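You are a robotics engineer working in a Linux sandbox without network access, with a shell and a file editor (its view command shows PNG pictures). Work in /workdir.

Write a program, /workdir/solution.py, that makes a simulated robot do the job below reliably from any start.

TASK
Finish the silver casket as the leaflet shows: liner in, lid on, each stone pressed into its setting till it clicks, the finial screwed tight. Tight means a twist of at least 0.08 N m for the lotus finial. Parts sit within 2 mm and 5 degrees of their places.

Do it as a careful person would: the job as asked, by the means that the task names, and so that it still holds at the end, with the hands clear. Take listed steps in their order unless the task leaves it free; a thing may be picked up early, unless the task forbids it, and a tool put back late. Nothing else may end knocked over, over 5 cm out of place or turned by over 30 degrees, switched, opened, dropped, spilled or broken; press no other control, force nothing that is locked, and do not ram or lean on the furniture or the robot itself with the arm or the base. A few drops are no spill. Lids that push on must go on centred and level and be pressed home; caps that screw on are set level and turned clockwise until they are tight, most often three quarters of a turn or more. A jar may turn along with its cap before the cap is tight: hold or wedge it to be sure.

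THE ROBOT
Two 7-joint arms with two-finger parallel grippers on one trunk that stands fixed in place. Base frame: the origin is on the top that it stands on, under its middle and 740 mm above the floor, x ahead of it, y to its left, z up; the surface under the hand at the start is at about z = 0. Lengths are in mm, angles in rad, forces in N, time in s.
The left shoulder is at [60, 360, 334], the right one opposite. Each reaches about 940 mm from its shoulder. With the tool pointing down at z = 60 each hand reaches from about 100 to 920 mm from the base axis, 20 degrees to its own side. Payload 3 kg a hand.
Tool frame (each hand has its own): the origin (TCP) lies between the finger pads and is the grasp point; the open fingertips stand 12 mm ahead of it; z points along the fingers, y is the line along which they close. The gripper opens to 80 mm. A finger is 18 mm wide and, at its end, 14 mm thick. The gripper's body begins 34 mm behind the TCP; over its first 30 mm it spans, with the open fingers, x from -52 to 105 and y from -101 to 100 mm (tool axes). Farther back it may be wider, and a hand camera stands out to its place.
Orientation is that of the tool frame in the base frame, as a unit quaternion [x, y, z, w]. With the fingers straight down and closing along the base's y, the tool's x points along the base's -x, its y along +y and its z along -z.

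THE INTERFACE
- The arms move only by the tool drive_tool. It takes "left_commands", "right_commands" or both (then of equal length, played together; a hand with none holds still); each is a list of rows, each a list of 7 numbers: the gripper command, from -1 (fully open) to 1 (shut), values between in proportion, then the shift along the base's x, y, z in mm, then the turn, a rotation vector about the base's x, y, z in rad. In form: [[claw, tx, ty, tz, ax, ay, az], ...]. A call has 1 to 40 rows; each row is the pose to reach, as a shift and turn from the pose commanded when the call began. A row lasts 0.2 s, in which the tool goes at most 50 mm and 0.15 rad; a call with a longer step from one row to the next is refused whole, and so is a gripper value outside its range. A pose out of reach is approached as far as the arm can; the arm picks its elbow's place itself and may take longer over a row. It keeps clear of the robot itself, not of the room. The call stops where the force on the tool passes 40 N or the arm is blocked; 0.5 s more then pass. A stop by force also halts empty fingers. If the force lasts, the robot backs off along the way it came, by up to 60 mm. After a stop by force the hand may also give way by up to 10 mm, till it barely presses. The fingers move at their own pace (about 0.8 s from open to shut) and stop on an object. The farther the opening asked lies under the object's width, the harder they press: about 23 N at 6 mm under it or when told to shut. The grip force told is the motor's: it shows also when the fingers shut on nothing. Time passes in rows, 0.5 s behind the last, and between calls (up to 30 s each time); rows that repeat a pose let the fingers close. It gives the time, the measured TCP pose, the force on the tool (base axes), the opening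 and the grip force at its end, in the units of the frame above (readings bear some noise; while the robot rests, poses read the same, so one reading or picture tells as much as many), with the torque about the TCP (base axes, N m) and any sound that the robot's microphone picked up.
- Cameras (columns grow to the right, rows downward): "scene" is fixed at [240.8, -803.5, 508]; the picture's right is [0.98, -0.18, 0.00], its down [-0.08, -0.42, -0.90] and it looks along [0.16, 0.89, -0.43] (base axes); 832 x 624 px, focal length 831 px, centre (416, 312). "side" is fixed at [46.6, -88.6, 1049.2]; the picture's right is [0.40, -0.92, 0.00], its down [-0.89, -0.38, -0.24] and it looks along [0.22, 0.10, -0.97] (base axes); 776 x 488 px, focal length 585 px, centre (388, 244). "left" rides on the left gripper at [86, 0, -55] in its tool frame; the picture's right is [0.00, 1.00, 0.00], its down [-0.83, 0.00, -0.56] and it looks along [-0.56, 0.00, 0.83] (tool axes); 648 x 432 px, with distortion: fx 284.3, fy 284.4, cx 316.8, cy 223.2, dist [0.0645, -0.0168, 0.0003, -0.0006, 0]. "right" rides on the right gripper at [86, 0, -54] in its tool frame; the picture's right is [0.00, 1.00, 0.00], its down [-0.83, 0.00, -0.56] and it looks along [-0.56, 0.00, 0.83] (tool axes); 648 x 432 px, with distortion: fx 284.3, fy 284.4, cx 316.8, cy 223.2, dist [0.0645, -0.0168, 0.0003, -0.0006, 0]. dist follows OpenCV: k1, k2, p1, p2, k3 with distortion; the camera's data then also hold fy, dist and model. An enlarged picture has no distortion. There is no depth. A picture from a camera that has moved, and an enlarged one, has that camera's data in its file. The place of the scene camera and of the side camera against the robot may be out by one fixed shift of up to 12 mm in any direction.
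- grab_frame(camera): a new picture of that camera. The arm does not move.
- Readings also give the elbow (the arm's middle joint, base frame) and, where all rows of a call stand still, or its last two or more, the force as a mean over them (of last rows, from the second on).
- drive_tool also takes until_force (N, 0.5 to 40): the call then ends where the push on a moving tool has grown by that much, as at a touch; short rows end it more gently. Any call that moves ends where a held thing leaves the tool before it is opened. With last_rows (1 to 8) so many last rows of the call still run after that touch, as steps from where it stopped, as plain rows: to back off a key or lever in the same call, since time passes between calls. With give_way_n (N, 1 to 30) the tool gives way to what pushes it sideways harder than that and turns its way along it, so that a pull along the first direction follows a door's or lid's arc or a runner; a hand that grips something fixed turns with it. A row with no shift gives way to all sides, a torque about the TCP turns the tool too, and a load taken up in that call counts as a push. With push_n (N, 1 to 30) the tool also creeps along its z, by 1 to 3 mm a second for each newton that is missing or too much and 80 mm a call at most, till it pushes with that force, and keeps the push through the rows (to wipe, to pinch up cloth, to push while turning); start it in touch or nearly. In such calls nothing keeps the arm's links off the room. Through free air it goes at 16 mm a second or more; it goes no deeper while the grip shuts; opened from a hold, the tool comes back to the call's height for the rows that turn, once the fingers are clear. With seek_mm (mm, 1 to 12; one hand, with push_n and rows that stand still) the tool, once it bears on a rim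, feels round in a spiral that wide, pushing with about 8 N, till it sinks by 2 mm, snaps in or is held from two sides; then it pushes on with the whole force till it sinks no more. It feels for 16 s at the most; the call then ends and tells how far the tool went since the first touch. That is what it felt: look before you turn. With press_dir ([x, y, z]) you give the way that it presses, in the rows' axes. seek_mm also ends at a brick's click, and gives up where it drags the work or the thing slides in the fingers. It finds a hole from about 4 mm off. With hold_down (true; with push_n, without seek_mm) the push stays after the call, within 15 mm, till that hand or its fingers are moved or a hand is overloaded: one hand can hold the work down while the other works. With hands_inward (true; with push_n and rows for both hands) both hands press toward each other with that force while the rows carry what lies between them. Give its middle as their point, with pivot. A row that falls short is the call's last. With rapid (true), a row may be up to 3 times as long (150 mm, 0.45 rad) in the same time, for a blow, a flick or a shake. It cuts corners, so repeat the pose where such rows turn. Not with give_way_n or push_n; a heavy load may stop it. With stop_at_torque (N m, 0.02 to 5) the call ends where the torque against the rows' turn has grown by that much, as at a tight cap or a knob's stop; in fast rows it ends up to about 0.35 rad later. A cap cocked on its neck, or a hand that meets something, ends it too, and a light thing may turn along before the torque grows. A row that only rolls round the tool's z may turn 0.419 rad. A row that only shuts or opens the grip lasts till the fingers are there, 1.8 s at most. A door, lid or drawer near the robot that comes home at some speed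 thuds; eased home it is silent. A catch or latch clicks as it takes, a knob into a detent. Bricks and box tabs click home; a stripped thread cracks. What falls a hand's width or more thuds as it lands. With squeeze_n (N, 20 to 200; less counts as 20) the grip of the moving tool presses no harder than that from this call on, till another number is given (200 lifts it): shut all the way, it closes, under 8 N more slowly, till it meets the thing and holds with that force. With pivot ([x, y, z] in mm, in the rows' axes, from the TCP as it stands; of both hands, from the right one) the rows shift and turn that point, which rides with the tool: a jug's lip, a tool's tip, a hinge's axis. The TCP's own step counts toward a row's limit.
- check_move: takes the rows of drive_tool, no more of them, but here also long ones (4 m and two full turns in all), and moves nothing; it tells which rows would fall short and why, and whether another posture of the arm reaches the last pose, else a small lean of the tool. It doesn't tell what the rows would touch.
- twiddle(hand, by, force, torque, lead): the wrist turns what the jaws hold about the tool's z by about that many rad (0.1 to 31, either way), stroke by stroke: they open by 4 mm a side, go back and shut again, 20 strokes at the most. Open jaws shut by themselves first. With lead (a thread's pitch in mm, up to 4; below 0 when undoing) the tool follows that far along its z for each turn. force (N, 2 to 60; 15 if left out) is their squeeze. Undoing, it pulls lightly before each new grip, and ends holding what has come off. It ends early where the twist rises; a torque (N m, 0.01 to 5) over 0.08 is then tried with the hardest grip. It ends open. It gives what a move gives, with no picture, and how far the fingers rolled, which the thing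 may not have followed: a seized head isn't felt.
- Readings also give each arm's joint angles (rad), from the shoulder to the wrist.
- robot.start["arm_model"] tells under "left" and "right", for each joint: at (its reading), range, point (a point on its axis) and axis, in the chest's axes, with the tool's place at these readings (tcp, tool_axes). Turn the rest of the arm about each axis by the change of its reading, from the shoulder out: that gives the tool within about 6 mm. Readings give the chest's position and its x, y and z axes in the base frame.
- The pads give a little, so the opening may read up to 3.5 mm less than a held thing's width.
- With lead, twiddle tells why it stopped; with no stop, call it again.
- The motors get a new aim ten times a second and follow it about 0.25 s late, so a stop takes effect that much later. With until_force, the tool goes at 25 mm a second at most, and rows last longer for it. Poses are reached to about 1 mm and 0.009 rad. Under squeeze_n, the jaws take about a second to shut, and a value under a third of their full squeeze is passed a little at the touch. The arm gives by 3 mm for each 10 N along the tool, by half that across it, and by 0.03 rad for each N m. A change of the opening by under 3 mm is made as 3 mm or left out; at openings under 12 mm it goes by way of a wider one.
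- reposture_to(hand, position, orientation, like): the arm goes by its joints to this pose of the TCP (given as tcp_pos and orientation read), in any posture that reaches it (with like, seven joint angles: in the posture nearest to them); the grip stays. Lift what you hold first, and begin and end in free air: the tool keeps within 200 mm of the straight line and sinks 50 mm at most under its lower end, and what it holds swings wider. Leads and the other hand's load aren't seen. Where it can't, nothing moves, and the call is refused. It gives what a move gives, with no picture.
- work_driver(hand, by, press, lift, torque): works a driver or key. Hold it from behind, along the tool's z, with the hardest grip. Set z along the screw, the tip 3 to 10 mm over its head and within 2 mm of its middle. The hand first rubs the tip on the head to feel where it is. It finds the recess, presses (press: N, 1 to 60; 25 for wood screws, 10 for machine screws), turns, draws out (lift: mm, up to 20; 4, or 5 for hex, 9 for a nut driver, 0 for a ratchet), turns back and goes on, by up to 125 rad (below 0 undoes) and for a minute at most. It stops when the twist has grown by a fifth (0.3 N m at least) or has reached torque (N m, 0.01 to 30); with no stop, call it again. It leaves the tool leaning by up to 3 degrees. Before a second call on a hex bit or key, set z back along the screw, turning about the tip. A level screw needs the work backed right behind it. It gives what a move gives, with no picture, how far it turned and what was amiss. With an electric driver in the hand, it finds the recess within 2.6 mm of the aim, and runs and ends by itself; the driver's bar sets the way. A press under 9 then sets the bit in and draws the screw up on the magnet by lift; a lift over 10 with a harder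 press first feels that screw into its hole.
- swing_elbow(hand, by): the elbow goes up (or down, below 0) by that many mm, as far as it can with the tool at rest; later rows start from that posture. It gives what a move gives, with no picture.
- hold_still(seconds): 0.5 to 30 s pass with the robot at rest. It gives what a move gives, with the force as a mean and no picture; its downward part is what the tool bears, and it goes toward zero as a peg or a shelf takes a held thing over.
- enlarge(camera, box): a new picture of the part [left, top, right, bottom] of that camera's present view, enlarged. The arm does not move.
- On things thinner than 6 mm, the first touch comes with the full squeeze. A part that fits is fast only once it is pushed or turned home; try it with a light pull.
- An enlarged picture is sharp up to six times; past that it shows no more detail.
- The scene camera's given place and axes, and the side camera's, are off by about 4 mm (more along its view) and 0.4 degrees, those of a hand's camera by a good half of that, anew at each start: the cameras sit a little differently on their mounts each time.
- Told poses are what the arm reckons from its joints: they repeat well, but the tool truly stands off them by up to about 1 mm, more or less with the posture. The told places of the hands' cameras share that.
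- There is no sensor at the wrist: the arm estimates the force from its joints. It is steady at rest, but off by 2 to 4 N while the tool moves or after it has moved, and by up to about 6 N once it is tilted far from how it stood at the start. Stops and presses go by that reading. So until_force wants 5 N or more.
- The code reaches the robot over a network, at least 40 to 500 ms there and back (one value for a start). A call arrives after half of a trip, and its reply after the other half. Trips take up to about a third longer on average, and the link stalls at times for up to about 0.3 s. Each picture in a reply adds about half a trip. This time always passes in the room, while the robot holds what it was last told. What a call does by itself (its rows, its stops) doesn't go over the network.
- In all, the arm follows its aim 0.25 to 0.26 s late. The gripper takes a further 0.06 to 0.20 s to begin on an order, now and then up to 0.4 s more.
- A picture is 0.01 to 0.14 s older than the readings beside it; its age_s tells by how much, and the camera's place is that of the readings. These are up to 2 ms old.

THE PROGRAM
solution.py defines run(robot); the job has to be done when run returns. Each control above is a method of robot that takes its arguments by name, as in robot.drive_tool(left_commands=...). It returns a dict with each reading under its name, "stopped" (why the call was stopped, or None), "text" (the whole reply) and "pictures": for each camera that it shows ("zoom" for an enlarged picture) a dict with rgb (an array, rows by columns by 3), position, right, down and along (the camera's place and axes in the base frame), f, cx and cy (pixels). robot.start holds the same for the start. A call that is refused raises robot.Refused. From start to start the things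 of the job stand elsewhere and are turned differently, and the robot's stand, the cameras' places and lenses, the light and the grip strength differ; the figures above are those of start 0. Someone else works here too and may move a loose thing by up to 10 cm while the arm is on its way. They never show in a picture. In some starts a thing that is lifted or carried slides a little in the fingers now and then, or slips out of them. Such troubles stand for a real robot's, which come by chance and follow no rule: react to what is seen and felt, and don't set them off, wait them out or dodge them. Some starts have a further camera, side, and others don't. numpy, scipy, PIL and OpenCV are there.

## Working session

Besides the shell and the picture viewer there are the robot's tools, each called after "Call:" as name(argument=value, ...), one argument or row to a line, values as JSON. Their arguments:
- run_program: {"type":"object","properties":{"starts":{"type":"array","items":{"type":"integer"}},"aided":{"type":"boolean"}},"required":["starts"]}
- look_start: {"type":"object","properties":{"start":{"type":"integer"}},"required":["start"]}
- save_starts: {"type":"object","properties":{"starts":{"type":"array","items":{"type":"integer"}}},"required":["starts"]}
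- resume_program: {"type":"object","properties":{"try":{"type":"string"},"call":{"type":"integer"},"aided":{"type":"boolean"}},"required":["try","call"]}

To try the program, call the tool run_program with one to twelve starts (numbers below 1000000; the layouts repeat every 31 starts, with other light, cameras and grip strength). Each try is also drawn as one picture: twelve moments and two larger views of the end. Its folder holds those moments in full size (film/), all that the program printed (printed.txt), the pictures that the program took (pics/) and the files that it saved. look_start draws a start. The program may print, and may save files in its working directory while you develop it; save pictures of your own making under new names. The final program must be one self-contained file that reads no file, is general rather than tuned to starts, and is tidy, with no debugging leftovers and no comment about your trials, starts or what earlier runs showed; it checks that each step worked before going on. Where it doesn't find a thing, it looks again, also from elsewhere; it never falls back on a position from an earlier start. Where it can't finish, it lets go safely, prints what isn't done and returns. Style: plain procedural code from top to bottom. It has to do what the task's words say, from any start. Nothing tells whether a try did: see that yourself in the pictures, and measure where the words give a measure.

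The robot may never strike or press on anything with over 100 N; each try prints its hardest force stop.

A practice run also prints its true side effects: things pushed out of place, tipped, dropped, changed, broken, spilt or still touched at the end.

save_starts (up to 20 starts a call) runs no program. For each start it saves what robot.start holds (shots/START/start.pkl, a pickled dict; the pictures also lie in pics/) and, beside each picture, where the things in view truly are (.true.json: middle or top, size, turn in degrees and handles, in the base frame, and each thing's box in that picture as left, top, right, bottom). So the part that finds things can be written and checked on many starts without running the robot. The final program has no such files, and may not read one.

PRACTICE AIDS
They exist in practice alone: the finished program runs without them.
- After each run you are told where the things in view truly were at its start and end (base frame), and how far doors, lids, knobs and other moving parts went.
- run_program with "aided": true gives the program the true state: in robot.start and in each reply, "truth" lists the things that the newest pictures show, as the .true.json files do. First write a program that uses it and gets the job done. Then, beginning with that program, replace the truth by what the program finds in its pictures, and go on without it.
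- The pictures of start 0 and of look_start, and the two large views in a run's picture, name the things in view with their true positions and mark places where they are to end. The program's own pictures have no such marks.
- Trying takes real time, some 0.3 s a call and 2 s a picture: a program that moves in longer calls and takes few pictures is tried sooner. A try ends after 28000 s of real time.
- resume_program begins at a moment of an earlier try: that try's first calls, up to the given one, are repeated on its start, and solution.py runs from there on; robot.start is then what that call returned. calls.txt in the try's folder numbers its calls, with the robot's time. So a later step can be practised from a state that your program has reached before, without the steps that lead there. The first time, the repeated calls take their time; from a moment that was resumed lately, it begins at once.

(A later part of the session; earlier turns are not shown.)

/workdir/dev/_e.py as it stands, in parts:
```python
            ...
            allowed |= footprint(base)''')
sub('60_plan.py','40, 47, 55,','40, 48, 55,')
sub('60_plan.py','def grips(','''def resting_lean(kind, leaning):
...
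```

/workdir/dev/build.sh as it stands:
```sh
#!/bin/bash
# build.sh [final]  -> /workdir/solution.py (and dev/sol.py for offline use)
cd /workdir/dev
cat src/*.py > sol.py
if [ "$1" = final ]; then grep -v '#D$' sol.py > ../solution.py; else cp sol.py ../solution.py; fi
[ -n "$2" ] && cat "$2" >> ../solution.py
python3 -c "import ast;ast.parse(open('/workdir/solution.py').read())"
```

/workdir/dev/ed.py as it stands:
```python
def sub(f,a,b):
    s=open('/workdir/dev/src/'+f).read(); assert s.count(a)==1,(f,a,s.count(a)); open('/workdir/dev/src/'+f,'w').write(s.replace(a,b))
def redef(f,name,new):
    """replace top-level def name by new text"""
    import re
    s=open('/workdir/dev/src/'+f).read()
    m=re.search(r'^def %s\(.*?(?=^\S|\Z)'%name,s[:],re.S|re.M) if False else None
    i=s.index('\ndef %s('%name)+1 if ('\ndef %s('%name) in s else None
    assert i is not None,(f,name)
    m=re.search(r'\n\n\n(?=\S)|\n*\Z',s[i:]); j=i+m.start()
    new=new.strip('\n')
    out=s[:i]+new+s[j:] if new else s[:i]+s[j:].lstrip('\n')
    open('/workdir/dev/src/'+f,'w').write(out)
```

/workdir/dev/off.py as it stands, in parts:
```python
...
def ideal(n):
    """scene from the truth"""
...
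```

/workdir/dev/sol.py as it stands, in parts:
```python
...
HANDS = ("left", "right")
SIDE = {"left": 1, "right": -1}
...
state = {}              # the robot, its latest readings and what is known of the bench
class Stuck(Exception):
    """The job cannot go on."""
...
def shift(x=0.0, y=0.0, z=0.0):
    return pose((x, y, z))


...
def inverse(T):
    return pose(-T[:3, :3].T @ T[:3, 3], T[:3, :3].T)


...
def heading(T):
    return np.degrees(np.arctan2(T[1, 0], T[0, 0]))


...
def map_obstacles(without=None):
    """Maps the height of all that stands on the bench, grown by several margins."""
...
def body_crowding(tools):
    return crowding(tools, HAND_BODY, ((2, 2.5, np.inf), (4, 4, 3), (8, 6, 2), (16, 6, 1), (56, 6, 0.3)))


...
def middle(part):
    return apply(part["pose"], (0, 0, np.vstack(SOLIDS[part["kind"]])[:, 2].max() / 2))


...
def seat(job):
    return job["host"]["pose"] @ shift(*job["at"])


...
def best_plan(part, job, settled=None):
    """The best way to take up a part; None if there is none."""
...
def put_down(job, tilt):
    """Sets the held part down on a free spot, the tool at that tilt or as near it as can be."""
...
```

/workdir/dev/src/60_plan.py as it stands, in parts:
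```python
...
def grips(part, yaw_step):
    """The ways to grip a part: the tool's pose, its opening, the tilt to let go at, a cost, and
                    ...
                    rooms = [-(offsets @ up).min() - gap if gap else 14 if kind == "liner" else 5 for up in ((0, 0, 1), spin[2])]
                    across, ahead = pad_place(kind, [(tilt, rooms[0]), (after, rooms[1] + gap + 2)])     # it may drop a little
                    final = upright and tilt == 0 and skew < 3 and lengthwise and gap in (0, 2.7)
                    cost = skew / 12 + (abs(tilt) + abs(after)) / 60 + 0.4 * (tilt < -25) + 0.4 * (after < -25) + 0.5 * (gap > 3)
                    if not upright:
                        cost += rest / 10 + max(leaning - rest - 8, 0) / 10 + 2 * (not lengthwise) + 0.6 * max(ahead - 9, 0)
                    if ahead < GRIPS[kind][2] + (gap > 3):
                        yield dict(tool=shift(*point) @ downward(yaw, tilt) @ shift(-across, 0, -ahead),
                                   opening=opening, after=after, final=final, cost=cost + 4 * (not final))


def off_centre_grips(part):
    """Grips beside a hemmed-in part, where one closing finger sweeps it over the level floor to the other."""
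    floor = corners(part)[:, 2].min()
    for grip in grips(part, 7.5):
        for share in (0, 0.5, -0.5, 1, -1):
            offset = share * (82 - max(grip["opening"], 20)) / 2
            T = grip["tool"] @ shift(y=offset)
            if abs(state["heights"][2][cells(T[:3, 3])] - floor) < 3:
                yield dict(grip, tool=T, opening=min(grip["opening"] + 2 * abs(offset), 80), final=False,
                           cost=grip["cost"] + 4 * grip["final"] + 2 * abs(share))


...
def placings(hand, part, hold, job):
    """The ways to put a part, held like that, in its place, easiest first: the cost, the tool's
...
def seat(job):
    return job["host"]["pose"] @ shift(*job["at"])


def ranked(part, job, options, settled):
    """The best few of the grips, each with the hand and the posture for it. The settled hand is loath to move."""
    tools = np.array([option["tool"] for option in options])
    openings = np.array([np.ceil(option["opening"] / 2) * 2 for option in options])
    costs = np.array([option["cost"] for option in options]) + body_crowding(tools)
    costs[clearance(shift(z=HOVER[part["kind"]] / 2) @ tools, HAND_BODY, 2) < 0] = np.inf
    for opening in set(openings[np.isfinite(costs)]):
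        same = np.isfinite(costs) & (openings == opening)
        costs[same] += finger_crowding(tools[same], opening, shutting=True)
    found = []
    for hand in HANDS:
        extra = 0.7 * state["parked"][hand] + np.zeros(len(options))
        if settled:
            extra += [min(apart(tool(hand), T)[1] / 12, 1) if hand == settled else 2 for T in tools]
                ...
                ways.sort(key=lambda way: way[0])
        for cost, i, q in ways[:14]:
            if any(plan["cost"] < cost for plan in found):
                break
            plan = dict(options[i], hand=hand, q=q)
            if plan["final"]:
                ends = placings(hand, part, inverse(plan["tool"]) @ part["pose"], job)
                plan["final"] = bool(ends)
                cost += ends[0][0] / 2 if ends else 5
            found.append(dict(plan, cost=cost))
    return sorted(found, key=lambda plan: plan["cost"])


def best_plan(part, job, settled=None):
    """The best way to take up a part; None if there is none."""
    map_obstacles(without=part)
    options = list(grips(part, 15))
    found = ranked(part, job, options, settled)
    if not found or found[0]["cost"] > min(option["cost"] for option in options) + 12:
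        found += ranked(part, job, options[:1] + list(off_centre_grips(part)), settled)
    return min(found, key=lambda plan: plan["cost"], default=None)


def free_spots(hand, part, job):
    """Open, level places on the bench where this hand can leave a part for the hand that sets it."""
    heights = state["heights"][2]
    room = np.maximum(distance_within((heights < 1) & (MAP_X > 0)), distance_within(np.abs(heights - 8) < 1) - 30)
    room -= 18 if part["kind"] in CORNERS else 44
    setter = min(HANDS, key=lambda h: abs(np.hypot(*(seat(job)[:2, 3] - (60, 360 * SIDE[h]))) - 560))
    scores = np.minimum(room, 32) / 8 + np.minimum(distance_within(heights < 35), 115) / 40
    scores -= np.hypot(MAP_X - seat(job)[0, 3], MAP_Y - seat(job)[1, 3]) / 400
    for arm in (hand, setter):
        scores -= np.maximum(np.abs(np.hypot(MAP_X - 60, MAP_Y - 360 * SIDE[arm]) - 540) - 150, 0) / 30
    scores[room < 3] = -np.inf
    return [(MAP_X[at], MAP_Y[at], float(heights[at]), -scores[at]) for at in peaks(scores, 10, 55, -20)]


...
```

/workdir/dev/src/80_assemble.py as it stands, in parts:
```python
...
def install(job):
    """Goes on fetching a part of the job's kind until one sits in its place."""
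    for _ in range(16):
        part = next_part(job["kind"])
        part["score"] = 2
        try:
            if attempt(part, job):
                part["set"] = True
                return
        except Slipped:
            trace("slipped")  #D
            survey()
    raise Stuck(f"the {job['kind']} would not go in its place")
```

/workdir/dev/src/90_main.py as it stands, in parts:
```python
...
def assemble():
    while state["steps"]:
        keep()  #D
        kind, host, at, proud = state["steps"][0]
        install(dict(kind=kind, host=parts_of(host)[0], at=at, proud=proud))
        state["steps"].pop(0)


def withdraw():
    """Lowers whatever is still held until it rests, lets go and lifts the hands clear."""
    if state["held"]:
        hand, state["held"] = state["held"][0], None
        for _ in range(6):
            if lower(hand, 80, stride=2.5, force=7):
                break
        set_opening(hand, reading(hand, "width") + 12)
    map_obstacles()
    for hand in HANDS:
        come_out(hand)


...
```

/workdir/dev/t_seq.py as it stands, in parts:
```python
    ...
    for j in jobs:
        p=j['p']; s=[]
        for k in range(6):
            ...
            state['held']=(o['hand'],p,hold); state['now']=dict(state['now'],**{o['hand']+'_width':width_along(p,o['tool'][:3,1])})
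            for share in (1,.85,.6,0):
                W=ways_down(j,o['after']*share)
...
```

```bash
cd /workdir/dev && cat > _b.py <<'E'
from off import *
import sys
for n in map(int,sys.argv[1:]):
  jobs=ideal(n)
  for j in jobs:
    p=j['p']; t0=time.time(); o=best_plan(p,j)
    print(n,j['kind'],middle(p).round(),'%.1fs'%(time.time()-t0),o and (o['hand'],round(o['cost'],1),o['final'],round(heading(o['tool'])+180),o['q']),flush=True)
    p['pose']=seat(j)
E
timeout 280 python3 _b.py 28 12
```

```text
28 liner [425. 551.  14.] 0.2s ('left', 4.8, False, 7, array([-0.46,  0.11, -0.01,  2.58, -0.1 ,  0.62, -0.26]))
28 lid [102. 658.  16.] 0.4s ('left', 6.1, False, 75, array([-1.43, -0.09,  0.  ,  2.92, -0.04,  0.49, -0.08]))
28 turquoise [345. 194.  10.] 0.7s ('right', 4.5, False, 154, array([ 1.22,  0.63, -0.1 ,  1.91, -0.21,  0.61, -1.38]))
28 turquoise [252. 335.  14.] 0.2s ('right', 8.4, False, 318, array([0.83, 0.89, 0.46, 1.63, 0.62, 0.57, 1.32]))
28 amethyst [ 64. 217.   5.] 0.2s ('right', 9.1, False, 316, array([ 1.48,  0.53, -0.01,  2.18,  1.79,  0.65,  0.59]))
28 amethyst [383. 427.   5.] 0.3s ('left', 5.4, False, 18, array([-0.21,  0.16,  0.  ,  2.71,  0.06,  0.62,  0.05]))
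28 garnet [454. 464.   5.] 0.5s ('left', 4.7, False, 345, array([-0.26,  0.24, -0.  ,  2.68,  0.  ,  0.22, -0.52]))
28 garnet [417. 454.   5.] 1.0s ('left', 7.4, True, 315, array([-0.26,  0.17, -0.  ,  2.8 ,  0.  ,  0.17, -1.04]))
28 garnet [167. 518.   5.] 0.2s ('left', 7.1, False, 90, array([-1.19,  0.17, -0.01,  2.81,  0.33,  0.99,  0.07]))
28 garnet [260. 136.   5.] 1.1s ('right', 5.0, False, 75, array([ 1.19,  0.45,  0.  ,  2.26, -0.  ,  0.43, -0.12]))
28 finial [392. 156.  11.] 0.3s ('right', 7.3, False, 201, array([ 0.89,  0.73,  0.07,  1.69,  0.17,  1.03, -2.67]))
12 liner [373. 397.  14.] 0.2s ('right', 4.7, False, 94, array([ 1.14,  1.11,  0.04,  0.92,  0.05,  0.95, -0.51]))
12 lid [125. 552.  16.] 0.3s ('left', 6.4, False, 45, array([-1.07,  0.05,  0.  ,  2.79, -0.24,  1.12, -0.09]))
12 turquoise [396. 257.   6.] 0.3s ('right', 5.5, True, 195, array([ 1.07,  0.83,  0.  ,  1.55, -0.  ,  0.77, -2.33]))
12 turquoise [262. 132.  14.] 0.2s ('right', 4.3, False, 82, array([ 1.18,  0.43, -0.  ,  2.28, -0.  ,  0.44, -0.25]))
12 amethyst [364. -22.   5.] 0.5s ('right', 0.9, True, 58, array([ 0.84,  0.31, -0.  ,  2.53, -0.  ,  0.3 , -0.17]))
12 amethyst [267. 383.   5.] 0.3s ('left', 7.3, False, 72, array([-0.5 ,  0.15,  0.01,  2.87,  0.7 ,  0.93,  0.11]))
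12 garnet [ 83. 133.   5.] 0.5s ('right', 0.7, True, 120, array([ 1.52,  0.38,  0.  ,  2.4 , -0.  ,  0.36, -0.57]))
12 garnet [410. 218.   5.] 0.6s ('right', 2.5, True, 30, array([ 1.03,  0.76,  0.  ,  1.68, -0.  ,  0.7 ,  0.5 ]))
12 garnet [416.  51.   5.] 0.1s ('right', 6.5, False, 15, array([ 1.29,  0.51, -0.43,  2.37, -0.36,  0.03,  1.03]))
12 garnet [374. 305.   5.] 0.9s ('right', 4.3, False, 180, array([ 1.13,  0.94,  0.  ,  1.35, -0.  ,  0.86, -2.01]))
12 finial [174. 217.  10.] 0.9s ('right', 21.6, False, 166, array([ 1.23,  0.52,  0.12,  2.13,  0.24,  0.5 , -1.77]))
```

```bash
cd /workdir/dev && cat > _a.py <<'E'
from ed import *
sub('60_plan.py','''    return job["host"]["pose"] @ shift(*job["at"])
''','''    return job["host"]["pose"] @ shift(*job["at"])


def easiest_placing(part, job):
    """The least that it costs to put a part in its place, and the hand that does it so."""
    seated = dict(part, pose=seat(job))
    map_obstacles(without=part)
    holds = [inverse(grip["tool"]) @ seat(job) for grip in grips(seated, 45) if grip["final"]][:4]
    ways = [(way[0], hand) for hand in HANDS for hold in holds for way in placings(hand, seated, hold, job)]
    if not ways:
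        raise Stuck(f"neither hand reaches the {part['kind']}'s place")
    return min(ways)
''')
sub('60_plan.py','''    costs = np.array([option["cost"] for option in options]) + body_crowding(tools)
''','''    detour = 4 + 1.5 * job["detours"]           # the cost of putting the part down on the way
    costs = np.array([option["cost"] + detour * (not option["final"]) for option in options]) + body_crowding(tools)
''')
sub('60_plan.py','''                cost += ends[0][0] / 2 if ends else 5
''','''                cost += (ends[0][0] - job["ease"]) / 2 if ends else detour + 1
''')
sub('60_plan.py','''final=final, cost=cost + 4 * (not final))''','''final=final, cost=cost)''')
sub('60_plan.py','''cost=grip["cost"] + 4 * grip["final"] + 2 * abs(share))''','''cost=grip["cost"] + 2 * abs(share))''')
sub('60_plan.py','''min(option["cost"] for option in options) + 12:''','''min(option["cost"] for option in options) + 15:''')
sub('60_plan.py','''    setter = min(HANDS, key=lambda h: abs(np.hypot(*(seat(job)[:2, 3] - (60, 360 * SIDE[h]))) - 560))
''','')
sub('60_plan.py','''for arm in (hand, setter):''','''for arm in (hand, job["setter"]):''')
sub('80_assemble.py','''    if state["held"]:
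        put_down(job, plan["after"])
''','''    if state["held"]:
        job["detours"] += 1
        put_down(job, plan["after"])
''')
sub('80_assemble.py','''        part["score"] = 2
''','''        part["score"] = 2
        job["ease"], job["setter"] = easiest_placing(part, job)
''')
sub('90_main.py','''at=at, proud=proud))''','''at=at, proud=proud, detours=0))''')
E
python3 _a.py && ./build.sh dev && sed -i "s/p=j\['p'\]; s=\[\]/p=j['p']; s=[]; j['detours']=0; j['ease'],j['setter']=easiest_placing(p,j)/; s/            for share in (1,.85,.6,0):/            j['detours']+=1\n            for share in (1,.85,.6,0):/" t_seq.py && (timeout 560 python3 t_seq.py 28 12 $(seq 0 11) > /tmp/s1.txt & timeout 560 python3 t_seq.py $(seq 13 27) 29 30 > /tmp/s2.txt; wait; cat /tmp/s1.txt /tmp/s2.txt)
```

```text
28 34s 
12 35s fin (174,217)r22:-10>-10w80 (307,-42)l7:-27>55 r0;
0 18s tur (335,-256)l16:-27>48 (440,278)r9:-10>48 r0;
1 24s 
2 19s fin (265,183)r14:10>10 (354,-102)l7:-27>55 l1;
3 30s 
4 24s fin (153,12)r15:0>0 (382,210)r8:-20>55 r0;
5 18s fin (363,-251)l14:10>10 (346,-68)l8:-20>55 r0;
6 17s 
7 31s fin (425,-15)l16:10>10 (387,-147)l8:-27>55 r0;
8 22s fin (162,68)r16:10>10 (302,282)r8:-20>55 r0;
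9 20s fin (242,-83)l15:30>30 (402,-130)l8:-27>55 r0;
10 20s 
11 20s fin (392,180)r13:0>0 (330,232)r8:-20>55 l1;
13 27s ame (335,-206)r16:48>-33 (308,168)r9:-20>48 r0; fin (376,-67)l13:0>0 (357,108)r8:-27>55 r0;
14 22s fin (257,-35)l14:20>20 (418,-206)l8:-27>55 r0;
15 17s fin (121,-171)l15:20>20 (394,-126)l8:-27>55 r0;
16 14s 
17 14s 
18 22s 
19 14s 
20 16s fin (218,-306)l19:-20>-20 (336,-166)l8:-20>55 l0;
21 20s fin (173,-250)l15:-20>-20 (354,-102)l8:48>-33 l1;
22 24s 
23 20s fin (166,-54)l15:0>0 (386,-148)l8:-27>55 l1;
24 22s fin (391,-175)l13:0>0 (354,-102)l8:-20>55 l1;
25 23s 
26 24s fin (139,-59)l15:40>40 (354,-102)l8:-20>55 l1;
27 27s fin (63,-125)l14:0>0 (414,-150)l8:-27>55 r0;
29 16s 
30 16s 
```

```bash
cd /workdir/dev && ./build.sh dev && tail -5 ../solution.py | cut -c1-100
```

```text
    pickle.dump((kind, [{k: v for k, v in view.items() if k != "log"} for view in views], start, spr
def watch(control, reply):  #D
    for hand in HANDS if "left_tcp_pos" in reply else ():  #D
        q = np.array(reply[hand + "_joint angles"]); old = state.setdefault("oldq", {}).get(hand, q)
        if abs(q[2] - old[2]) > .45 or hand not in state["oldq"]: trace("  swivel", hand, control, r
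```

Call:
run_program(
  starts=[28,12,0,13,7,27,29,30,23,24,26,25],
  aided=true,
)

```text
start 28: the program ran to its end; ended at 1878 s after 1012 calls; force stops 0; side effects: none; picture: runs/031_start28/film.png
truly, at the start (base frame, mm): velvet liner middle [425.0, 551.0, 14.0], turned -83.0 degrees; casket lid middle [102.0, 658.0, 16.0], turned 80.0 degrees; oval turquoise middle [345.0, 194.0, 10.0], turned 154.0 degrees; oval turquoise middle [252.0, 335.0, 14.0], turned 168.0 degrees; square amethyst middle [64.0, 217.0, 5.0], turned -44.0 degrees; square amethyst middle [383.0, 427.0, 5.0], turned 18.0 degrees; round garnet middle [454.0, 464.0, 5.0], turned -174.0 degrees; round garnet middle [417.0, 454.0, 5.0], turned -27.0 degrees; round garnet middle [167.0, 518.0, 5.0], turned 29.0 degrees; round garnet middle [260.0, 136.0, 5.0], turned -163.0 degrees; lotus finial middle [392.0, 156.0, 11.0], turned 21.0 degrees; leaflet middle [564.0, -110.0, 133.0], turned -90.0 degrees; teal-stone link middle [353.0, 58.0, 25.0], turned -90.0 degrees; leaflet middle [600.0, 369.0, 133.0], turned -88.0 degrees; teal-stone link middle [293.0, 58.0, 25.0], turned -90.0 degrees; silver casket middle [263.0, 460.0, 32.0], turned -90.0 degrees
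truly, at the end (base frame, mm): velvet liner middle [443.0, 683.0, 14.0], turned -170.0 degrees; casket lid middle [102.0, 658.0, 16.0], turned 80.0 degrees; oval turquoise middle [345.0, 194.0, 10.0], turned 154.0 degrees; oval turquoise middle [252.0, 335.0, 14.0], turned 168.0 degrees; square amethyst middle [64.0, 217.0, 5.0], turned -44.0 degrees; square amethyst middle [383.0, 427.0, 5.0], turned 18.0 degrees; round garnet middle [454.0, 464.0, 5.0], turned -174.0 degrees; round garnet middle [417.0, 454.0, 5.0], turned -27.0 degrees; round garnet middle [167.0, 518.0, 5.0], turned 29.0 degrees; round garnet middle [260.0, 136.0, 5.0], turned -163.0 degrees; lotus finial middle [392.0, 156.0, 11.0], turned 21.0 degrees; silver casket middle [263.0, 460.0, 32.0], turned -90.0 degrees; leaflet middle [600.0, 369.0, 133.0], turned -88.0 degrees; hand file middle [309.0, 984.0, 8.0], turned 8.0 degrees
Stopped: the liner would not go in its place. Not done: liner, lid, turquoise, turquoise, amethyst, amethyst, garnet, garnet, garnet, garnet, finial

start 12: the program ran to its end; ended at 946 s after 652 calls; force stops 0; side effects: none; picture: runs/031_start12/film.png
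truly, at the start (base frame, mm): velvet liner middle [373.0, 397.0, 14.0], turned -176.0 degrees; casket lid middle [125.0, 552.0, 16.0], turned -77.0 degrees; oval turquoise middle [396.0, 257.0, 6.0], turned -165.0 degrees; oval turquoise middle [262.0, 132.0, 14.0], turned -8.0 degrees; square amethyst middle [364.0, -22.0, 5.0], turned 58.0 degrees; square amethyst middle [267.0, 383.0, 5.0], turned 72.0 degrees; round garnet middle [83.0, 133.0, 5.0], turned -176.0 degrees; round garnet middle [410.0, 218.0, 5.0], turned 152.0 degrees; round garnet middle [416.0, 51.0, 5.0], turned -86.0 degrees; round garnet middle [374.0, 305.0, 5.0], turned 49.0 degrees; lotus finial middle [174.0, 217.0, 10.0], turned -59.0 degrees; leaflet middle [567.0, 289.0, 133.0], turned -94.0 degrees; sorting board middle [319.0, 88.0, 4.0], turned -83.0 degrees; hand file middle [309.0, 784.0, 8.0], turned 8.0 degrees; teal-stone link middle [353.0, -142.0, 25.0], turned -90.0 degrees; leaflet middle [564.0, -310.0, 133.0], turned -90.0 degrees
truly, at the end (base frame, mm): velvet liner middle [263.0, 260.0, 30.0], turned -90.0 degrees; casket lid middle [157.0, 95.0, 16.0], turned -3.0 degrees; oval turquoise middle [396.0, 257.0, 6.0], turned -165.0 degrees; oval turquoise middle [262.0, 132.0, 14.0], turned -8.0 degrees; square amethyst middle [364.0, -22.0, 5.0], turned 58.0 degrees; square amethyst middle [267.0, 383.0, 5.0], turned 72.0 degrees; round garnet middle [83.0, 133.0, 5.0], turned -176.0 degrees; round garnet middle [410.0, 218.0, 5.0], turned 152.0 degrees; round garnet middle [416.0, 51.0, 5.0], turned -86.0 degrees; round garnet middle [374.0, 305.0, 5.0], turned 49.0 degrees; lotus finial middle [174.0, 217.0, 10.0], turned -59.0 degrees; sorting board middle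 [319.0, 88.0, 4.0], turned -83.0 degrees; silver casket middle [263.0, 260.0, 32.0], turned -90.0 degrees; teal-stone link middle [233.0, -142.0, 25.0], turned -90.0 degrees; teal-stone link middle [293.0, -142.0, 25.0], turned -90.0 degrees; link rest middle [290.0, -142.0, 7.0], turned -90.0 degrees
Stopped: neither hand reaches the lid's place. Not done: lid, turquoise, turquoise, amethyst, amethyst, garnet, garnet, garnet, garnet, finial

start 0: the program ran to its end; ended at 1572 s after 903 calls; force stops 0; side effects: none; picture: runs/031_start0/film.png
truly, at the start (base frame, mm): velvet liner middle [398.0, 268.0, 14.0], turned -57.0 degrees; casket lid middle [68.0, 142.0, 16.0], turned 178.0 degrees; oval turquoise middle [261.0, -146.0, 14.0], turned -81.0 degrees; oval turquoise middle [335.0, -256.0, 5.0], turned -69.0 degrees; square amethyst middle [92.0, -72.0, 5.0], turned -76.0 degrees; square amethyst middle [365.0, -56.0, 5.0], turned -150.0 degrees; round garnet middle [411.0, 11.0, 5.0], turned 170.0 degrees; round garnet middle [370.0, -3.0, 5.0], turned 136.0 degrees; round garnet middle [154.0, 54.0, 5.0], turned 59.0 degrees; round garnet middle [176.0, -38.0, 5.0], turned 106.0 degrees; lotus finial middle [138.0, -94.0, 11.0], turned 11.0 degrees; leaflet middle [583.0, -44.0, 133.0], turned -84.0 degrees; leaflet middle [564.0, -560.0, 133.0], turned -90.0 degrees; teal-stone link middle [353.0, -392.0, 25.0], turned -90.0 degrees; sorting board middle [295.0, -162.0, 4.0], turned -90.0 degrees; teal-stone link middle [293.0, -392.0, 25.0], turned -90.0 degrees
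truly, at the end (base frame, mm): velvet liner middle [263.0, 10.0, 30.0], turned -89.0 degrees; casket lid middle [263.0, 10.0, 62.0], turned 91.0 degrees; oval turquoise middle [264.0, -21.0, 62.0], turned 94.0 degrees; oval turquoise middle [262.0, 41.0, 62.0], turned 89.0 degrees; square amethyst middle [235.0, 9.0, 61.0], turned 91.0 degrees; square amethyst middle [291.0, 11.0, 61.0], turned -89.0 degrees; round garnet middle [291.0, 57.0, 61.0], turned 157.0 degrees; round garnet middle [293.0, -35.0, 61.0], turned -65.0 degrees; round garnet middle [233.0, 55.0, 61.0], turned -153.0 degrees; round garnet middle [235.0, -37.0, 61.0], turned 129.0 degrees; lotus finial middle [263.0, 10.0, 87.0], turned -177.0 degrees; silver casket middle [263.0, 10.0, 32.0], turned -89.0 degrees; sorting board middle [295.0, -162.0, 4.0], turned -90.0 degrees; leaflet middle [583.0, -44.0, 133.0], turned -84.0 degrees; teal-stone link middle [293.0, -392.0, 25.0], turned -90.0 degrees; teal-stone link middle [233.0, -392.0, 25.0], turned -90.0 degrees

start 13: the program ran to its end; ended at 1626 s after 877 calls; force stops 0; side effects: none; picture: runs/031_start13/film.png
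truly, at the start (base frame, mm): velvet liner middle [255.0, 202.0, 14.0], turned 5.0 degrees; casket lid middle [46.0, 164.0, 16.0], turned 140.0 degrees; oval turquoise middle [245.0, -315.0, 6.0], turned 152.0 degrees; oval turquoise middle [265.0, -234.0, 14.0], turned 165.0 degrees; square amethyst middle [335.0, -206.0, 5.0], turned -153.0 degrees; square amethyst middle [248.0, -168.0, 13.0], turned 125.0 degrees; round garnet middle [83.0, -126.0, 5.0], turned 81.0 degrees; round garnet middle [393.0, -208.0, 5.0], turned 65.0 degrees; round garnet middle [359.0, -225.0, 5.0], turned -83.0 degrees; round garnet middle [167.0, -154.0, 13.0], turned 124.0 degrees; lotus finial middle [376.0, -67.0, 11.0], turned -43.0 degrees; leaflet middle [557.0, 76.0, 133.0], turned -92.0 degrees; leaflet middle [514.0, -560.0, 133.0], turned -90.0 degrees; teal-stone link middle [303.0, -392.0, 25.0], turned -90.0 degrees; teal-stone link middle [243.0, -392.0, 25.0], turned -90.0 degrees; link rest middle [240.0, -392.0, 7.0], turned -90.0 degrees
truly, at the end (base frame, mm): velvet liner middle [213.0, 10.0, 30.0], turned 91.0 degrees; casket lid middle [213.0, 10.0, 62.0], turned 90.0 degrees; oval turquoise middle [213.0, -21.0, 62.0], turned -91.0 degrees; oval turquoise middle [212.0, 41.0, 62.0], turned -88.0 degrees; square amethyst middle [185.0, 10.0, 61.0], turned 0.0 degrees; square amethyst middle [241.0, 10.0, 61.0], turned -180.0 degrees; round garnet middle [242.0, -36.0, 61.0], turned -10.0 degrees; round garnet middle [183.0, 56.0, 61.0], turned -177.0 degrees; round garnet middle [241.0, 56.0, 61.0], turned 62.0 degrees; round garnet middle [184.0, -36.0, 61.0], turned 85.0 degrees; lotus finial middle [213.0, 10.0, 87.0], turned 36.0 degrees; silver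 casket middle [213.0, 10.0, 32.0], turned -90.0 degrees; sorting board middle [233.0, -175.0, 4.0], turned -90.0 degrees; leaflet middle [557.0, 76.0, 133.0], turned -92.0 degrees; teal-stone link middle [183.0, -392.0, 25.0], turned -90.0 degrees; teal-stone link middle [243.0, -392.0, 25.0], turned -90.0 degrees

start 7: the program ran to its end; ended at 1787 s after 1164 calls; force stops 0; side effects: none; picture: runs/031_start7/film.png
truly, at the start (base frame, mm): velvet liner middle [79.0, 176.0, 14.0], turned -54.0 degrees; casket lid middle [267.0, 350.0, 16.0], turned 95.0 degrees; oval turquoise middle [285.0, 224.0, 6.0], turned 64.0 degrees; oval turquoise middle [290.0, -119.0, 14.0], turned 146.0 degrees; square amethyst middle [239.0, -136.0, 13.0], turned -154.0 degrees; square amethyst middle [419.0, 128.0, 5.0], turned -81.0 degrees; round garnet middle [178.0, 19.0, 5.0], turned -62.0 degrees; round garnet middle [353.0, 135.0, 5.0], turned 148.0 degrees; round garnet middle [405.0, -223.0, 5.0], turned 59.0 degrees; round garnet middle [316.0, -28.0, 6.0], turned -74.0 degrees; lotus finial middle [425.0, -15.0, 11.0], turned 71.0 degrees; leaflet middle [581.0, 81.0, 133.0], turned -88.0 degrees; leaflet middle [564.0, -460.0, 133.0], turned -90.0 degrees; silver casket middle [263.0, 110.0, 32.0], turned -90.0 degrees; teal-stone link middle [353.0, -292.0, 25.0], turned -90.0 degrees; teal-stone link middle [293.0, -292.0, 25.0], turned -90.0 degrees
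truly, at the end (base frame, mm): velvet liner middle [264.0, 110.0, 30.0], turned -90.0 degrees; casket lid middle [264.0, 109.0, 62.0], turned 90.0 degrees; oval turquoise middle [264.0, 140.0, 62.0], turned 90.0 degrees; oval turquoise middle [264.0, 78.0, 62.0], turned 91.0 degrees; square amethyst middle [292.0, 109.0, 61.0], turned -90.0 degrees; square amethyst middle [236.0, 109.0, 61.0], turned 90.0 degrees; round garnet middle [234.0, 155.0, 61.0], turned -51.0 degrees; round garnet middle [292.0, 155.0, 61.0], turned -168.0 degrees; round garnet middle [235.0, 63.0, 61.0], turned -126.0 degrees; round garnet middle [293.0, 63.0, 61.0], turned 152.0 degrees; lotus finial middle [264.0, 109.0, 87.0], turned -41.0 degrees; silver casket middle [264.0, 109.0, 32.0], turned -90.0 degrees; sorting board middle [223.0, -99.0, 4.0], turned -75.0 degrees; leaflet middle [581.0, 81.0, 133.0], turned -88.0 degrees; teal-stone link middle [293.0, -292.0, 25.0], turned -90.0 degrees; teal-stone link middle [233.0, -292.0, 25.0], turned -90.0 degrees

start 27: the program ran to its end; ended at 324 s after 257 calls; force stops 0; side effects: none; picture: runs/031_start27/film.png
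truly, at the start (base frame, mm): velvet liner middle [270.0, 212.0, 14.0], turned 1.0 degrees; casket lid middle [197.0, 355.0, 16.0], turned -66.0 degrees; oval turquoise middle [411.0, 147.0, 6.0], turned -83.0 degrees; oval turquoise middle [163.0, 45.0, 6.0], turned 110.0 degrees; square amethyst middle [149.0, 197.0, 5.0], turned 158.0 degrees; square amethyst middle [390.0, -268.0, 5.0], turned -178.0 degrees; round garnet middle [369.0, 13.0, 5.0], turned 28.0 degrees; round garnet middle [85.0, 5.0, 5.0], turned 106.0 degrees; round garnet middle [418.0, -53.0, 5.0], turned 51.0 degrees; round garnet middle [242.0, -112.0, 13.0], turned -156.0 degrees; lotus finial middle [63.0, -126.0, 11.0], turned 75.0 degrees; leaflet middle [593.0, -2.0, 133.0], turned -81.0 degrees; sorting board middle [280.0, -136.0, 4.0], turned -99.0 degrees; silver casket middle [263.0, 60.0, 32.0], turned -90.0 degrees; leaflet middle [594.0, 730.0, 133.0], turned -90.0 degrees; teal-stone link middle [353.0, -342.0, 25.0], turned -90.0 degrees
truly, at the end (base frame, mm): velvet liner middle [262.0, 59.0, 30.0], turned 90.0 degrees; casket lid middle [197.0, 354.0, 16.0], turned -69.0 degrees; oval turquoise middle [411.0, 147.0, 6.0], turned -83.0 degrees; oval turquoise middle [163.0, 45.0, 6.0], turned 110.0 degrees; square amethyst middle [149.0, 197.0, 5.0], turned 158.0 degrees; square amethyst middle [390.0, -268.0, 5.0], turned -178.0 degrees; round garnet middle [369.0, 13.0, 5.0], turned 28.0 degrees; round garnet middle [85.0, 5.0, 5.0], turned 106.0 degrees; round garnet middle [418.0, -53.0, 5.0], turned 51.0 degrees; round garnet middle [242.0, -112.0, 13.0], turned -156.0 degrees; lotus finial middle [63.0, -126.0, 11.0], turned 75.0 degrees; hand file middle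 [309.0, 584.0, 8.0], turned 8.0 degrees; silver casket middle [263.0, 59.0, 32.0], turned -90.0 degrees; file tray middle [130.0, 690.0, 7.0], turned -90.0 degrees
Stopped: there is no room to put the lid down. Not done: lid, turquoise, turquoise, amethyst, amethyst, garnet, garnet, garnet, garnet, finial

start 29: the program ran to its end; ended at 1962 s after 1226 calls; force stops 0; side effects: none; picture: runs/031_start29/film.png
truly, at the start (base frame, mm): velvet liner middle [132.0, 50.0, 14.0], turned -107.0 degrees; casket lid middle [333.0, 319.0, 16.0], turned -84.0 degrees; oval turquoise middle [133.0, 165.0, 6.0], turned 15.0 degrees; oval turquoise middle [239.0, -218.0, 6.0], turned 17.0 degrees; square amethyst middle [367.0, 78.0, 5.0], turned 156.0 degrees; square amethyst middle [90.0, -123.0, 5.0], turned -96.0 degrees; round garnet middle [27.0, -99.0, 5.0], turned -108.0 degrees; round garnet middle [193.0, -149.0, 6.0], turned 58.0 degrees; round garnet middle [357.0, 118.0, 5.0], turned 75.0 degrees; round garnet middle [418.0, -224.0, 5.0], turned -96.0 degrees; lotus finial middle [293.0, 208.0, 11.0], turned 65.0 degrees; leaflet middle [570.0, 47.0, 133.0], turned -74.0 degrees; leaflet middle [594.0, 730.0, 133.0], turned -90.0 degrees; hand file middle [309.0, 584.0, 8.0], turned 8.0 degrees; sorting board middle [300.0, -135.0, 4.0], turned -97.0 degrees; silver casket middle [263.0, 60.0, 32.0], turned -90.0 degrees
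truly, at the end (base frame, mm): velvet liner middle [263.0, 60.0, 30.0], turned -90.0 degrees; casket lid middle [263.0, 60.0, 62.0], turned -89.0 degrees; oval turquoise middle [262.0, 91.0, 62.0], turned -89.0 degrees; oval turquoise middle [264.0, 29.0, 62.0], turned 91.0 degrees; square amethyst middle [291.0, 60.0, 61.0], turned 1.0 degrees; square amethyst middle [235.0, 59.0, 61.0], turned 1.0 degrees; round garnet middle [293.0, 14.0, 61.0], turned -17.0 degrees; round garnet middle [291.0, 106.0, 61.0], turned 12.0 degrees; round garnet middle [233.0, 105.0, 61.0], turned -95.0 degrees; round garnet middle [235.0, 13.0, 61.0], turned 179.0 degrees; lotus finial middle [263.0, 60.0, 87.0], turned -29.0 degrees; silver casket middle [263.0, 60.0, 32.0], turned -89.0 degrees; sorting board middle [300.0, -135.0, 4.0], turned -97.0 degrees; leaflet middle [573.0, 48.0, 133.0], turned -74.0 degrees; teal-stone link middle [293.0, -342.0, 25.0], turned -90.0 degrees; teal-stone link middle [233.0, -342.0, 25.0], turned -90.0 degrees

start 30: the program ran to its end; ended at 628 s after 418 calls; force stops 0; side effects: none; picture: runs/031_start30/film.png
truly, at the start (base frame, mm): velvet liner middle [215.0, 178.0, 14.0], turned 164.0 degrees; casket lid middle [207.0, 346.0, 16.0], turned 133.0 degrees; oval turquoise middle [92.0, 14.0, 6.0], turned 86.0 degrees; oval turquoise middle [160.0, -287.0, 6.0], turned 123.0 degrees; square amethyst middle [259.0, -126.0, 13.0], turned 39.0 degrees; square amethyst middle [175.0, -116.0, 13.0], turned 147.0 degrees; round garnet middle [218.0, -321.0, 5.0], turned 58.0 degrees; round garnet middle [320.0, -40.0, 5.0], turned -165.0 degrees; round garnet middle [250.0, -270.0, 5.0], turned -28.0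 degrees; round garnet middle [124.0, 114.0, 5.0], turned -23.0 degrees; lotus finial middle [260.0, -316.0, 11.0], turned 80.0 degrees; leaflet middle [466.0, -50.0, 133.0], turned -96.0 degrees; leaflet middle [514.0, -560.0, 133.0], turned -90.0 degrees; teal-stone link middle [303.0, -392.0, 25.0], turned -90.0 degrees; teal-stone link middle [243.0, -392.0, 25.0], turned -90.0 degrees; link rest middle [240.0, -392.0, 7.0], turned -90.0 degrees
truly, at the end (base frame, mm): velvet liner middle [213.0, 9.0, 30.0], turned -90.0 degrees; casket lid middle [214.0, 9.0, 62.0], turned -90.0 degrees; oval turquoise middle [214.0, 40.0, 62.0], turned 91.0 degrees; oval turquoise middle [160.0, -287.0, 6.0], turned 123.0 degrees; square amethyst middle [259.0, -126.0, 13.0], turned 39.0 degrees; square amethyst middle [175.0, -116.0, 13.0], turned 147.0 degrees; round garnet middle [218.0, -321.0, 5.0], turned 58.0 degrees; round garnet middle [320.0, -40.0, 5.0], turned -165.0 degrees; round garnet middle [250.0, -270.0, 5.0], turned -28.0 degrees; round garnet middle [124.0, 114.0, 5.0], turned -23.0 degrees; lotus finial middle [260.0, -316.0, 11.0], turned 80.0 degrees; teal-stone link middle [303.0, -392.0, 25.0], turned -90.0 degrees; teal-stone link middle [243.0, -392.0, 25.0], turned -90.0 degrees; link rest middle [240.0, -392.0, 7.0], turned -90.0 degrees; teal-stone link middle [183.0, -392.0, 25.0], turned -90.0 degrees; sorting board middle [194.0, -159.0, 4.0], turned -92.0 degrees
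Stopped: the turquoise lies where neither hand can take it up. Not done: turquoise, amethyst, amethyst, garnet, garnet, garnet, garnet, finial

start 23: the program ran to its end; ended at 1504 s after 967 calls; force stops 0; side effects: none; picture: runs/031_start23/film.png
truly, at the start (base frame, mm): velvet liner middle [315.0, 245.0, 14.0], turned 173.0 degrees; casket lid middle [235.0, 357.0, 16.0], turned 13.0 degrees; oval turquoise middle [254.0, -193.0, 14.0], turned -156.0 degrees; oval turquoise middle [130.0, -173.0, 6.0], turned -7.0 degrees; square amethyst middle [185.0, -237.0, 5.0], turned 60.0 degrees; square amethyst middle [403.0, 67.0, 5.0], turned 12.0 degrees; round garnet middle [424.0, 30.0, 5.0], turned 151.0 degrees; round garnet middle [401.0, -32.0, 5.0], turned 23.0 degrees; round garnet middle [313.0, -115.0, 13.0], turned -141.0 degrees; round garnet middle [375.0, 24.0, 5.0], turned -160.0 degrees; lotus finial middle [166.0, -54.0, 11.0], turned 152.0 degrees; leaflet middle [566.0, 20.0, 133.0], turned -88.0 degrees; leaflet middle [564.0, -510.0, 133.0], turned -90.0 degrees; teal-stone link middle [353.0, -342.0, 25.0], turned -90.0 degrees; silver casket middle [263.0, 60.0, 32.0], turned -90.0 degrees; teal-stone link middle [293.0, -342.0, 25.0], turned -90.0 degrees
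truly, at the end (base frame, mm): velvet liner middle [263.0, 60.0, 30.0], turned -89.0 degrees; casket lid middle [263.0, 60.0, 62.0], turned -89.0 degrees; oval turquoise middle [264.0, 29.0, 62.0], turned -85.0 degrees; oval turquoise middle [262.0, 91.0, 62.0], turned -88.0 degrees; square amethyst middle [291.0, 61.0, 61.0], turned -179.0 degrees; square amethyst middle [235.0, 60.0, 61.0], turned -179.0 degrees; round garnet middle [291.0, 107.0, 61.0], turned -42.0 degrees; round garnet middle [233.0, 106.0, 61.0], turned 173.0 degrees; round garnet middle [293.0, 15.0, 61.0], turned 124.0 degrees; round garnet middle [235.0, 14.0, 61.0], turned 89.0 degrees; lotus finial middle [263.0, 60.0, 87.0], turned -65.0 degrees; silver casket middle [263.0, 60.0, 32.0], turned -89.0 degrees; sorting board middle [283.0, -125.0, 4.0], turned -90.0 degrees; leaflet middle [566.0, 20.0, 133.0], turned -88.0 degrees; teal-stone link middle [293.0, -342.0, 25.0], turned -90.0 degrees; teal-stone link middle [233.0, -342.0, 25.0], turned -90.0 degrees

start 24: the program ran to its end; ended at 1317 s after 821 calls; force stops 0; side effects: none; picture: runs/031_start24/film.png
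truly, at the start (base frame, mm): velvet liner middle [126.0, 75.0, 14.0], turned -172.0 degrees; casket lid middle [339.0, 240.0, 16.0], turned -178.0 degrees; oval turquoise middle [203.0, 206.0, 6.0], turned -6.0 degrees; oval turquoise middle [354.0, 27.0, 6.0], turned 112.0 degrees; square amethyst middle [390.0, -60.0, 5.0], turned -173.0 degrees; square amethyst middle [187.0, -230.0, 5.0], turned 91.0 degrees; round garnet middle [350.0, 161.0, 5.0], turned 176.0 degrees; round garnet middle [240.0, 186.0, 5.0], turned 158.0 degrees; round garnet middle [125.0, -22.0, 5.0], turned 144.0 degrees; round garnet middle [354.0, -262.0, 5.0], turned 7.0 degrees; lotus finial middle [391.0, -175.0, 11.0], turned -20.0 degrees; leaflet middle [547.0, 3.0, 133.0], turned -86.0 degrees; silver casket middle [263.0, 60.0, 32.0], turned -90.0 degrees
truly, at the end (base frame, mm): velvet liner middle [264.0, 60.0, 30.0], turned -90.0 degrees; casket lid middle [263.0, 60.0, 62.0], turned 91.0 degrees; oval turquoise middle [263.0, 91.0, 62.0], turned -89.0 degrees; oval turquoise middle [264.0, 29.0, 62.0], turned 93.0 degrees; square amethyst middle [235.0, 60.0, 61.0], turned 1.0 degrees; square amethyst middle [291.0, 61.0, 61.0], turned 1.0 degrees; round garnet middle [293.0, 15.0, 61.0], turned 139.0 degrees; round garnet middle [291.0, 107.0, 61.0], turned -69.0 degrees; round garnet middle [233.0, 106.0, 61.0], turned 122.0 degrees; round garnet middle [235.0, 14.0, 61.0], turned 136.0 degrees; lotus finial middle [263.0, 60.0, 87.0], turned 158.0 degrees; silver casket middle [263.0, 60.0, 32.0], turned -89.0 degrees; sorting board middle [283.0, -125.0, 4.0], turned -90.0 degrees; leaflet middle [547.0, 3.0, 133.0], turned -86.0 degrees; teal-stone link middle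 [293.0, -342.0, 25.0], turned -90.0 degrees; teal-stone link middle [233.0, -342.0, 25.0], turned -90.0 degrees

start 26: the program ran to its end; ended at 1547 s after 905 calls; force stops 0; side effects: none; picture: runs/031_start26/film.png
truly, at the start (base frame, mm): velvet liner middle [103.0, 109.0, 14.0], turned 64.0 degrees; casket lid middle [250.0, 366.0, 16.0], turned 0.0 degrees; oval turquoise middle [419.0, -135.0, 6.0], turned -147.0 degrees; oval turquoise middle [393.0, -13.0, 6.0], turned -20.0 degrees; square amethyst middle [418.0, 25.0, 5.0], turned 50.0 degrees; square amethyst middle [258.0, 192.0, 5.0], turned -101.0 degrees; round garnet middle [186.0, -216.0, 5.0], turned 72.0 degrees; round garnet middle [337.0, -236.0, 5.0], turned -15.0 degrees; round garnet middle [263.0, -139.0, 13.0], turned -88.0 degrees; round garnet middle [375.0, 123.0, 5.0], turned 88.0 degrees; lotus finial middle [139.0, -59.0, 10.0], turned 122.0 degrees; leaflet middle [564.0, -510.0, 133.0], turned -90.0 degrees; leaflet middle [575.0, 160.0, 133.0], turned -97.0 degrees; teal-stone link middle [353.0, -342.0, 25.0], turned -90.0 degrees; teal-stone link middle [293.0, -342.0, 25.0], turned -90.0 degrees; link rest middle [290.0, -342.0, 7.0], turned -90.0 degrees
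truly, at the end (base frame, mm): velvet liner middle [262.0, 60.0, 30.0], turned -90.0 degrees; casket lid middle [263.0, 61.0, 62.0], turned 91.0 degrees; oval turquoise middle [263.0, 30.0, 62.0], turned 91.0 degrees; oval turquoise middle [262.0, 92.0, 62.0], turned 90.0 degrees; square amethyst middle [235.0, 60.0, 61.0], turned 1.0 degrees; square amethyst middle [291.0, 61.0, 61.0], turned -179.0 degrees; round garnet middle [233.0, 106.0, 61.0], turned -53.0 degrees; round garnet middle [291.0, 107.0, 61.0], turned 85.0 degrees; round garnet middle [234.0, 14.0, 61.0], turned -92.0 degrees; round garnet middle [292.0, 15.0, 61.0], turned 7.0 degrees; lotus finial middle [263.0, 61.0, 87.0], turned 177.0 degrees; silver casket middle [263.0, 61.0, 32.0], turned -90.0 degrees; sorting board middle [262.0, -117.0, 4.0], turned -82.0 degrees; leaflet middle [575.0, 160.0, 133.0], turned -97.0 degrees; teal-stone link middle [233.0, -342.0, 25.0], turned -90.0 degrees; teal-stone link middle [293.0, -342.0, 25.0], turned -90.0 degrees

start 25: the program ran to its end; ended at 2052 s after 1100 calls; force stops 0; side effects: none; picture: runs/031_start25/film.png
truly, at the start (base frame, mm): velvet liner middle [401.0, 204.0, 14.0], turned -93.0 degrees; casket lid middle [322.0, 333.0, 16.0], turned 180.0 degrees; oval turquoise middle [213.0, 290.0, 6.0], turned -113.0 degrees; oval turquoise middle [424.0, 95.0, 6.0], turned -167.0 degrees; square amethyst middle [360.0, 112.0, 5.0], turned 155.0 degrees; square amethyst middle [93.0, -113.0, 5.0], turned 81.0 degrees; round garnet middle [26.0, 91.0, 5.0], turned 37.0 degrees; round garnet middle [150.0, 130.0, 5.0], turned -116.0 degrees; round garnet middle [354.0, 80.0, 5.0], turned 33.0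 degrees; round garnet middle [352.0, -138.0, 5.0], turned -96.0 degrees; lotus finial middle [240.0, -96.0, 19.0], turned 165.0 degrees; leaflet middle [583.0, 240.0, 133.0], turned -91.0 degrees; hand file middle [309.0, 684.0, 8.0], turned 8.0 degrees
truly, at the end (base frame, mm): velvet liner middle [263.0, 159.0, 30.0], turned 90.0 degrees; casket lid middle [264.0, 159.0, 62.0], turned 91.0 degrees; oval turquoise middle [263.0, 190.0, 62.0], turned -89.0 degrees; oval turquoise middle [264.0, 128.0, 62.0], turned -90.0 degrees; square amethyst middle [292.0, 159.0, 61.0], turned -89.0 degrees; square amethyst middle [236.0, 159.0, 61.0], turned -179.0 degrees; round garnet middle [235.0, 113.0, 61.0], turned 82.0 degrees; round garnet middle [234.0, 205.0, 61.0], turned 10.0 degrees; round garnet middle [292.0, 205.0, 61.0], turned -13.0 degrees; round garnet middle [293.0, 113.0, 61.0], turned 29.0 degrees; lotus finial middle [264.0, 159.0, 87.0], turned 152.0 degrees; silver casket middle [264.0, 159.0, 32.0], turned -90.0 degrees; sorting board middle [283.0, -25.0, 4.0], turned -90.0 degrees; leaflet middle [583.0, 240.0, 133.0], turned -91.0 degrees; teal-stone link middle [233.0, -242.0, 25.0], turned -90.0 degrees; teal-stone link middle [293.0, -242.0, 25.0], turned -90.0 degrees
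```

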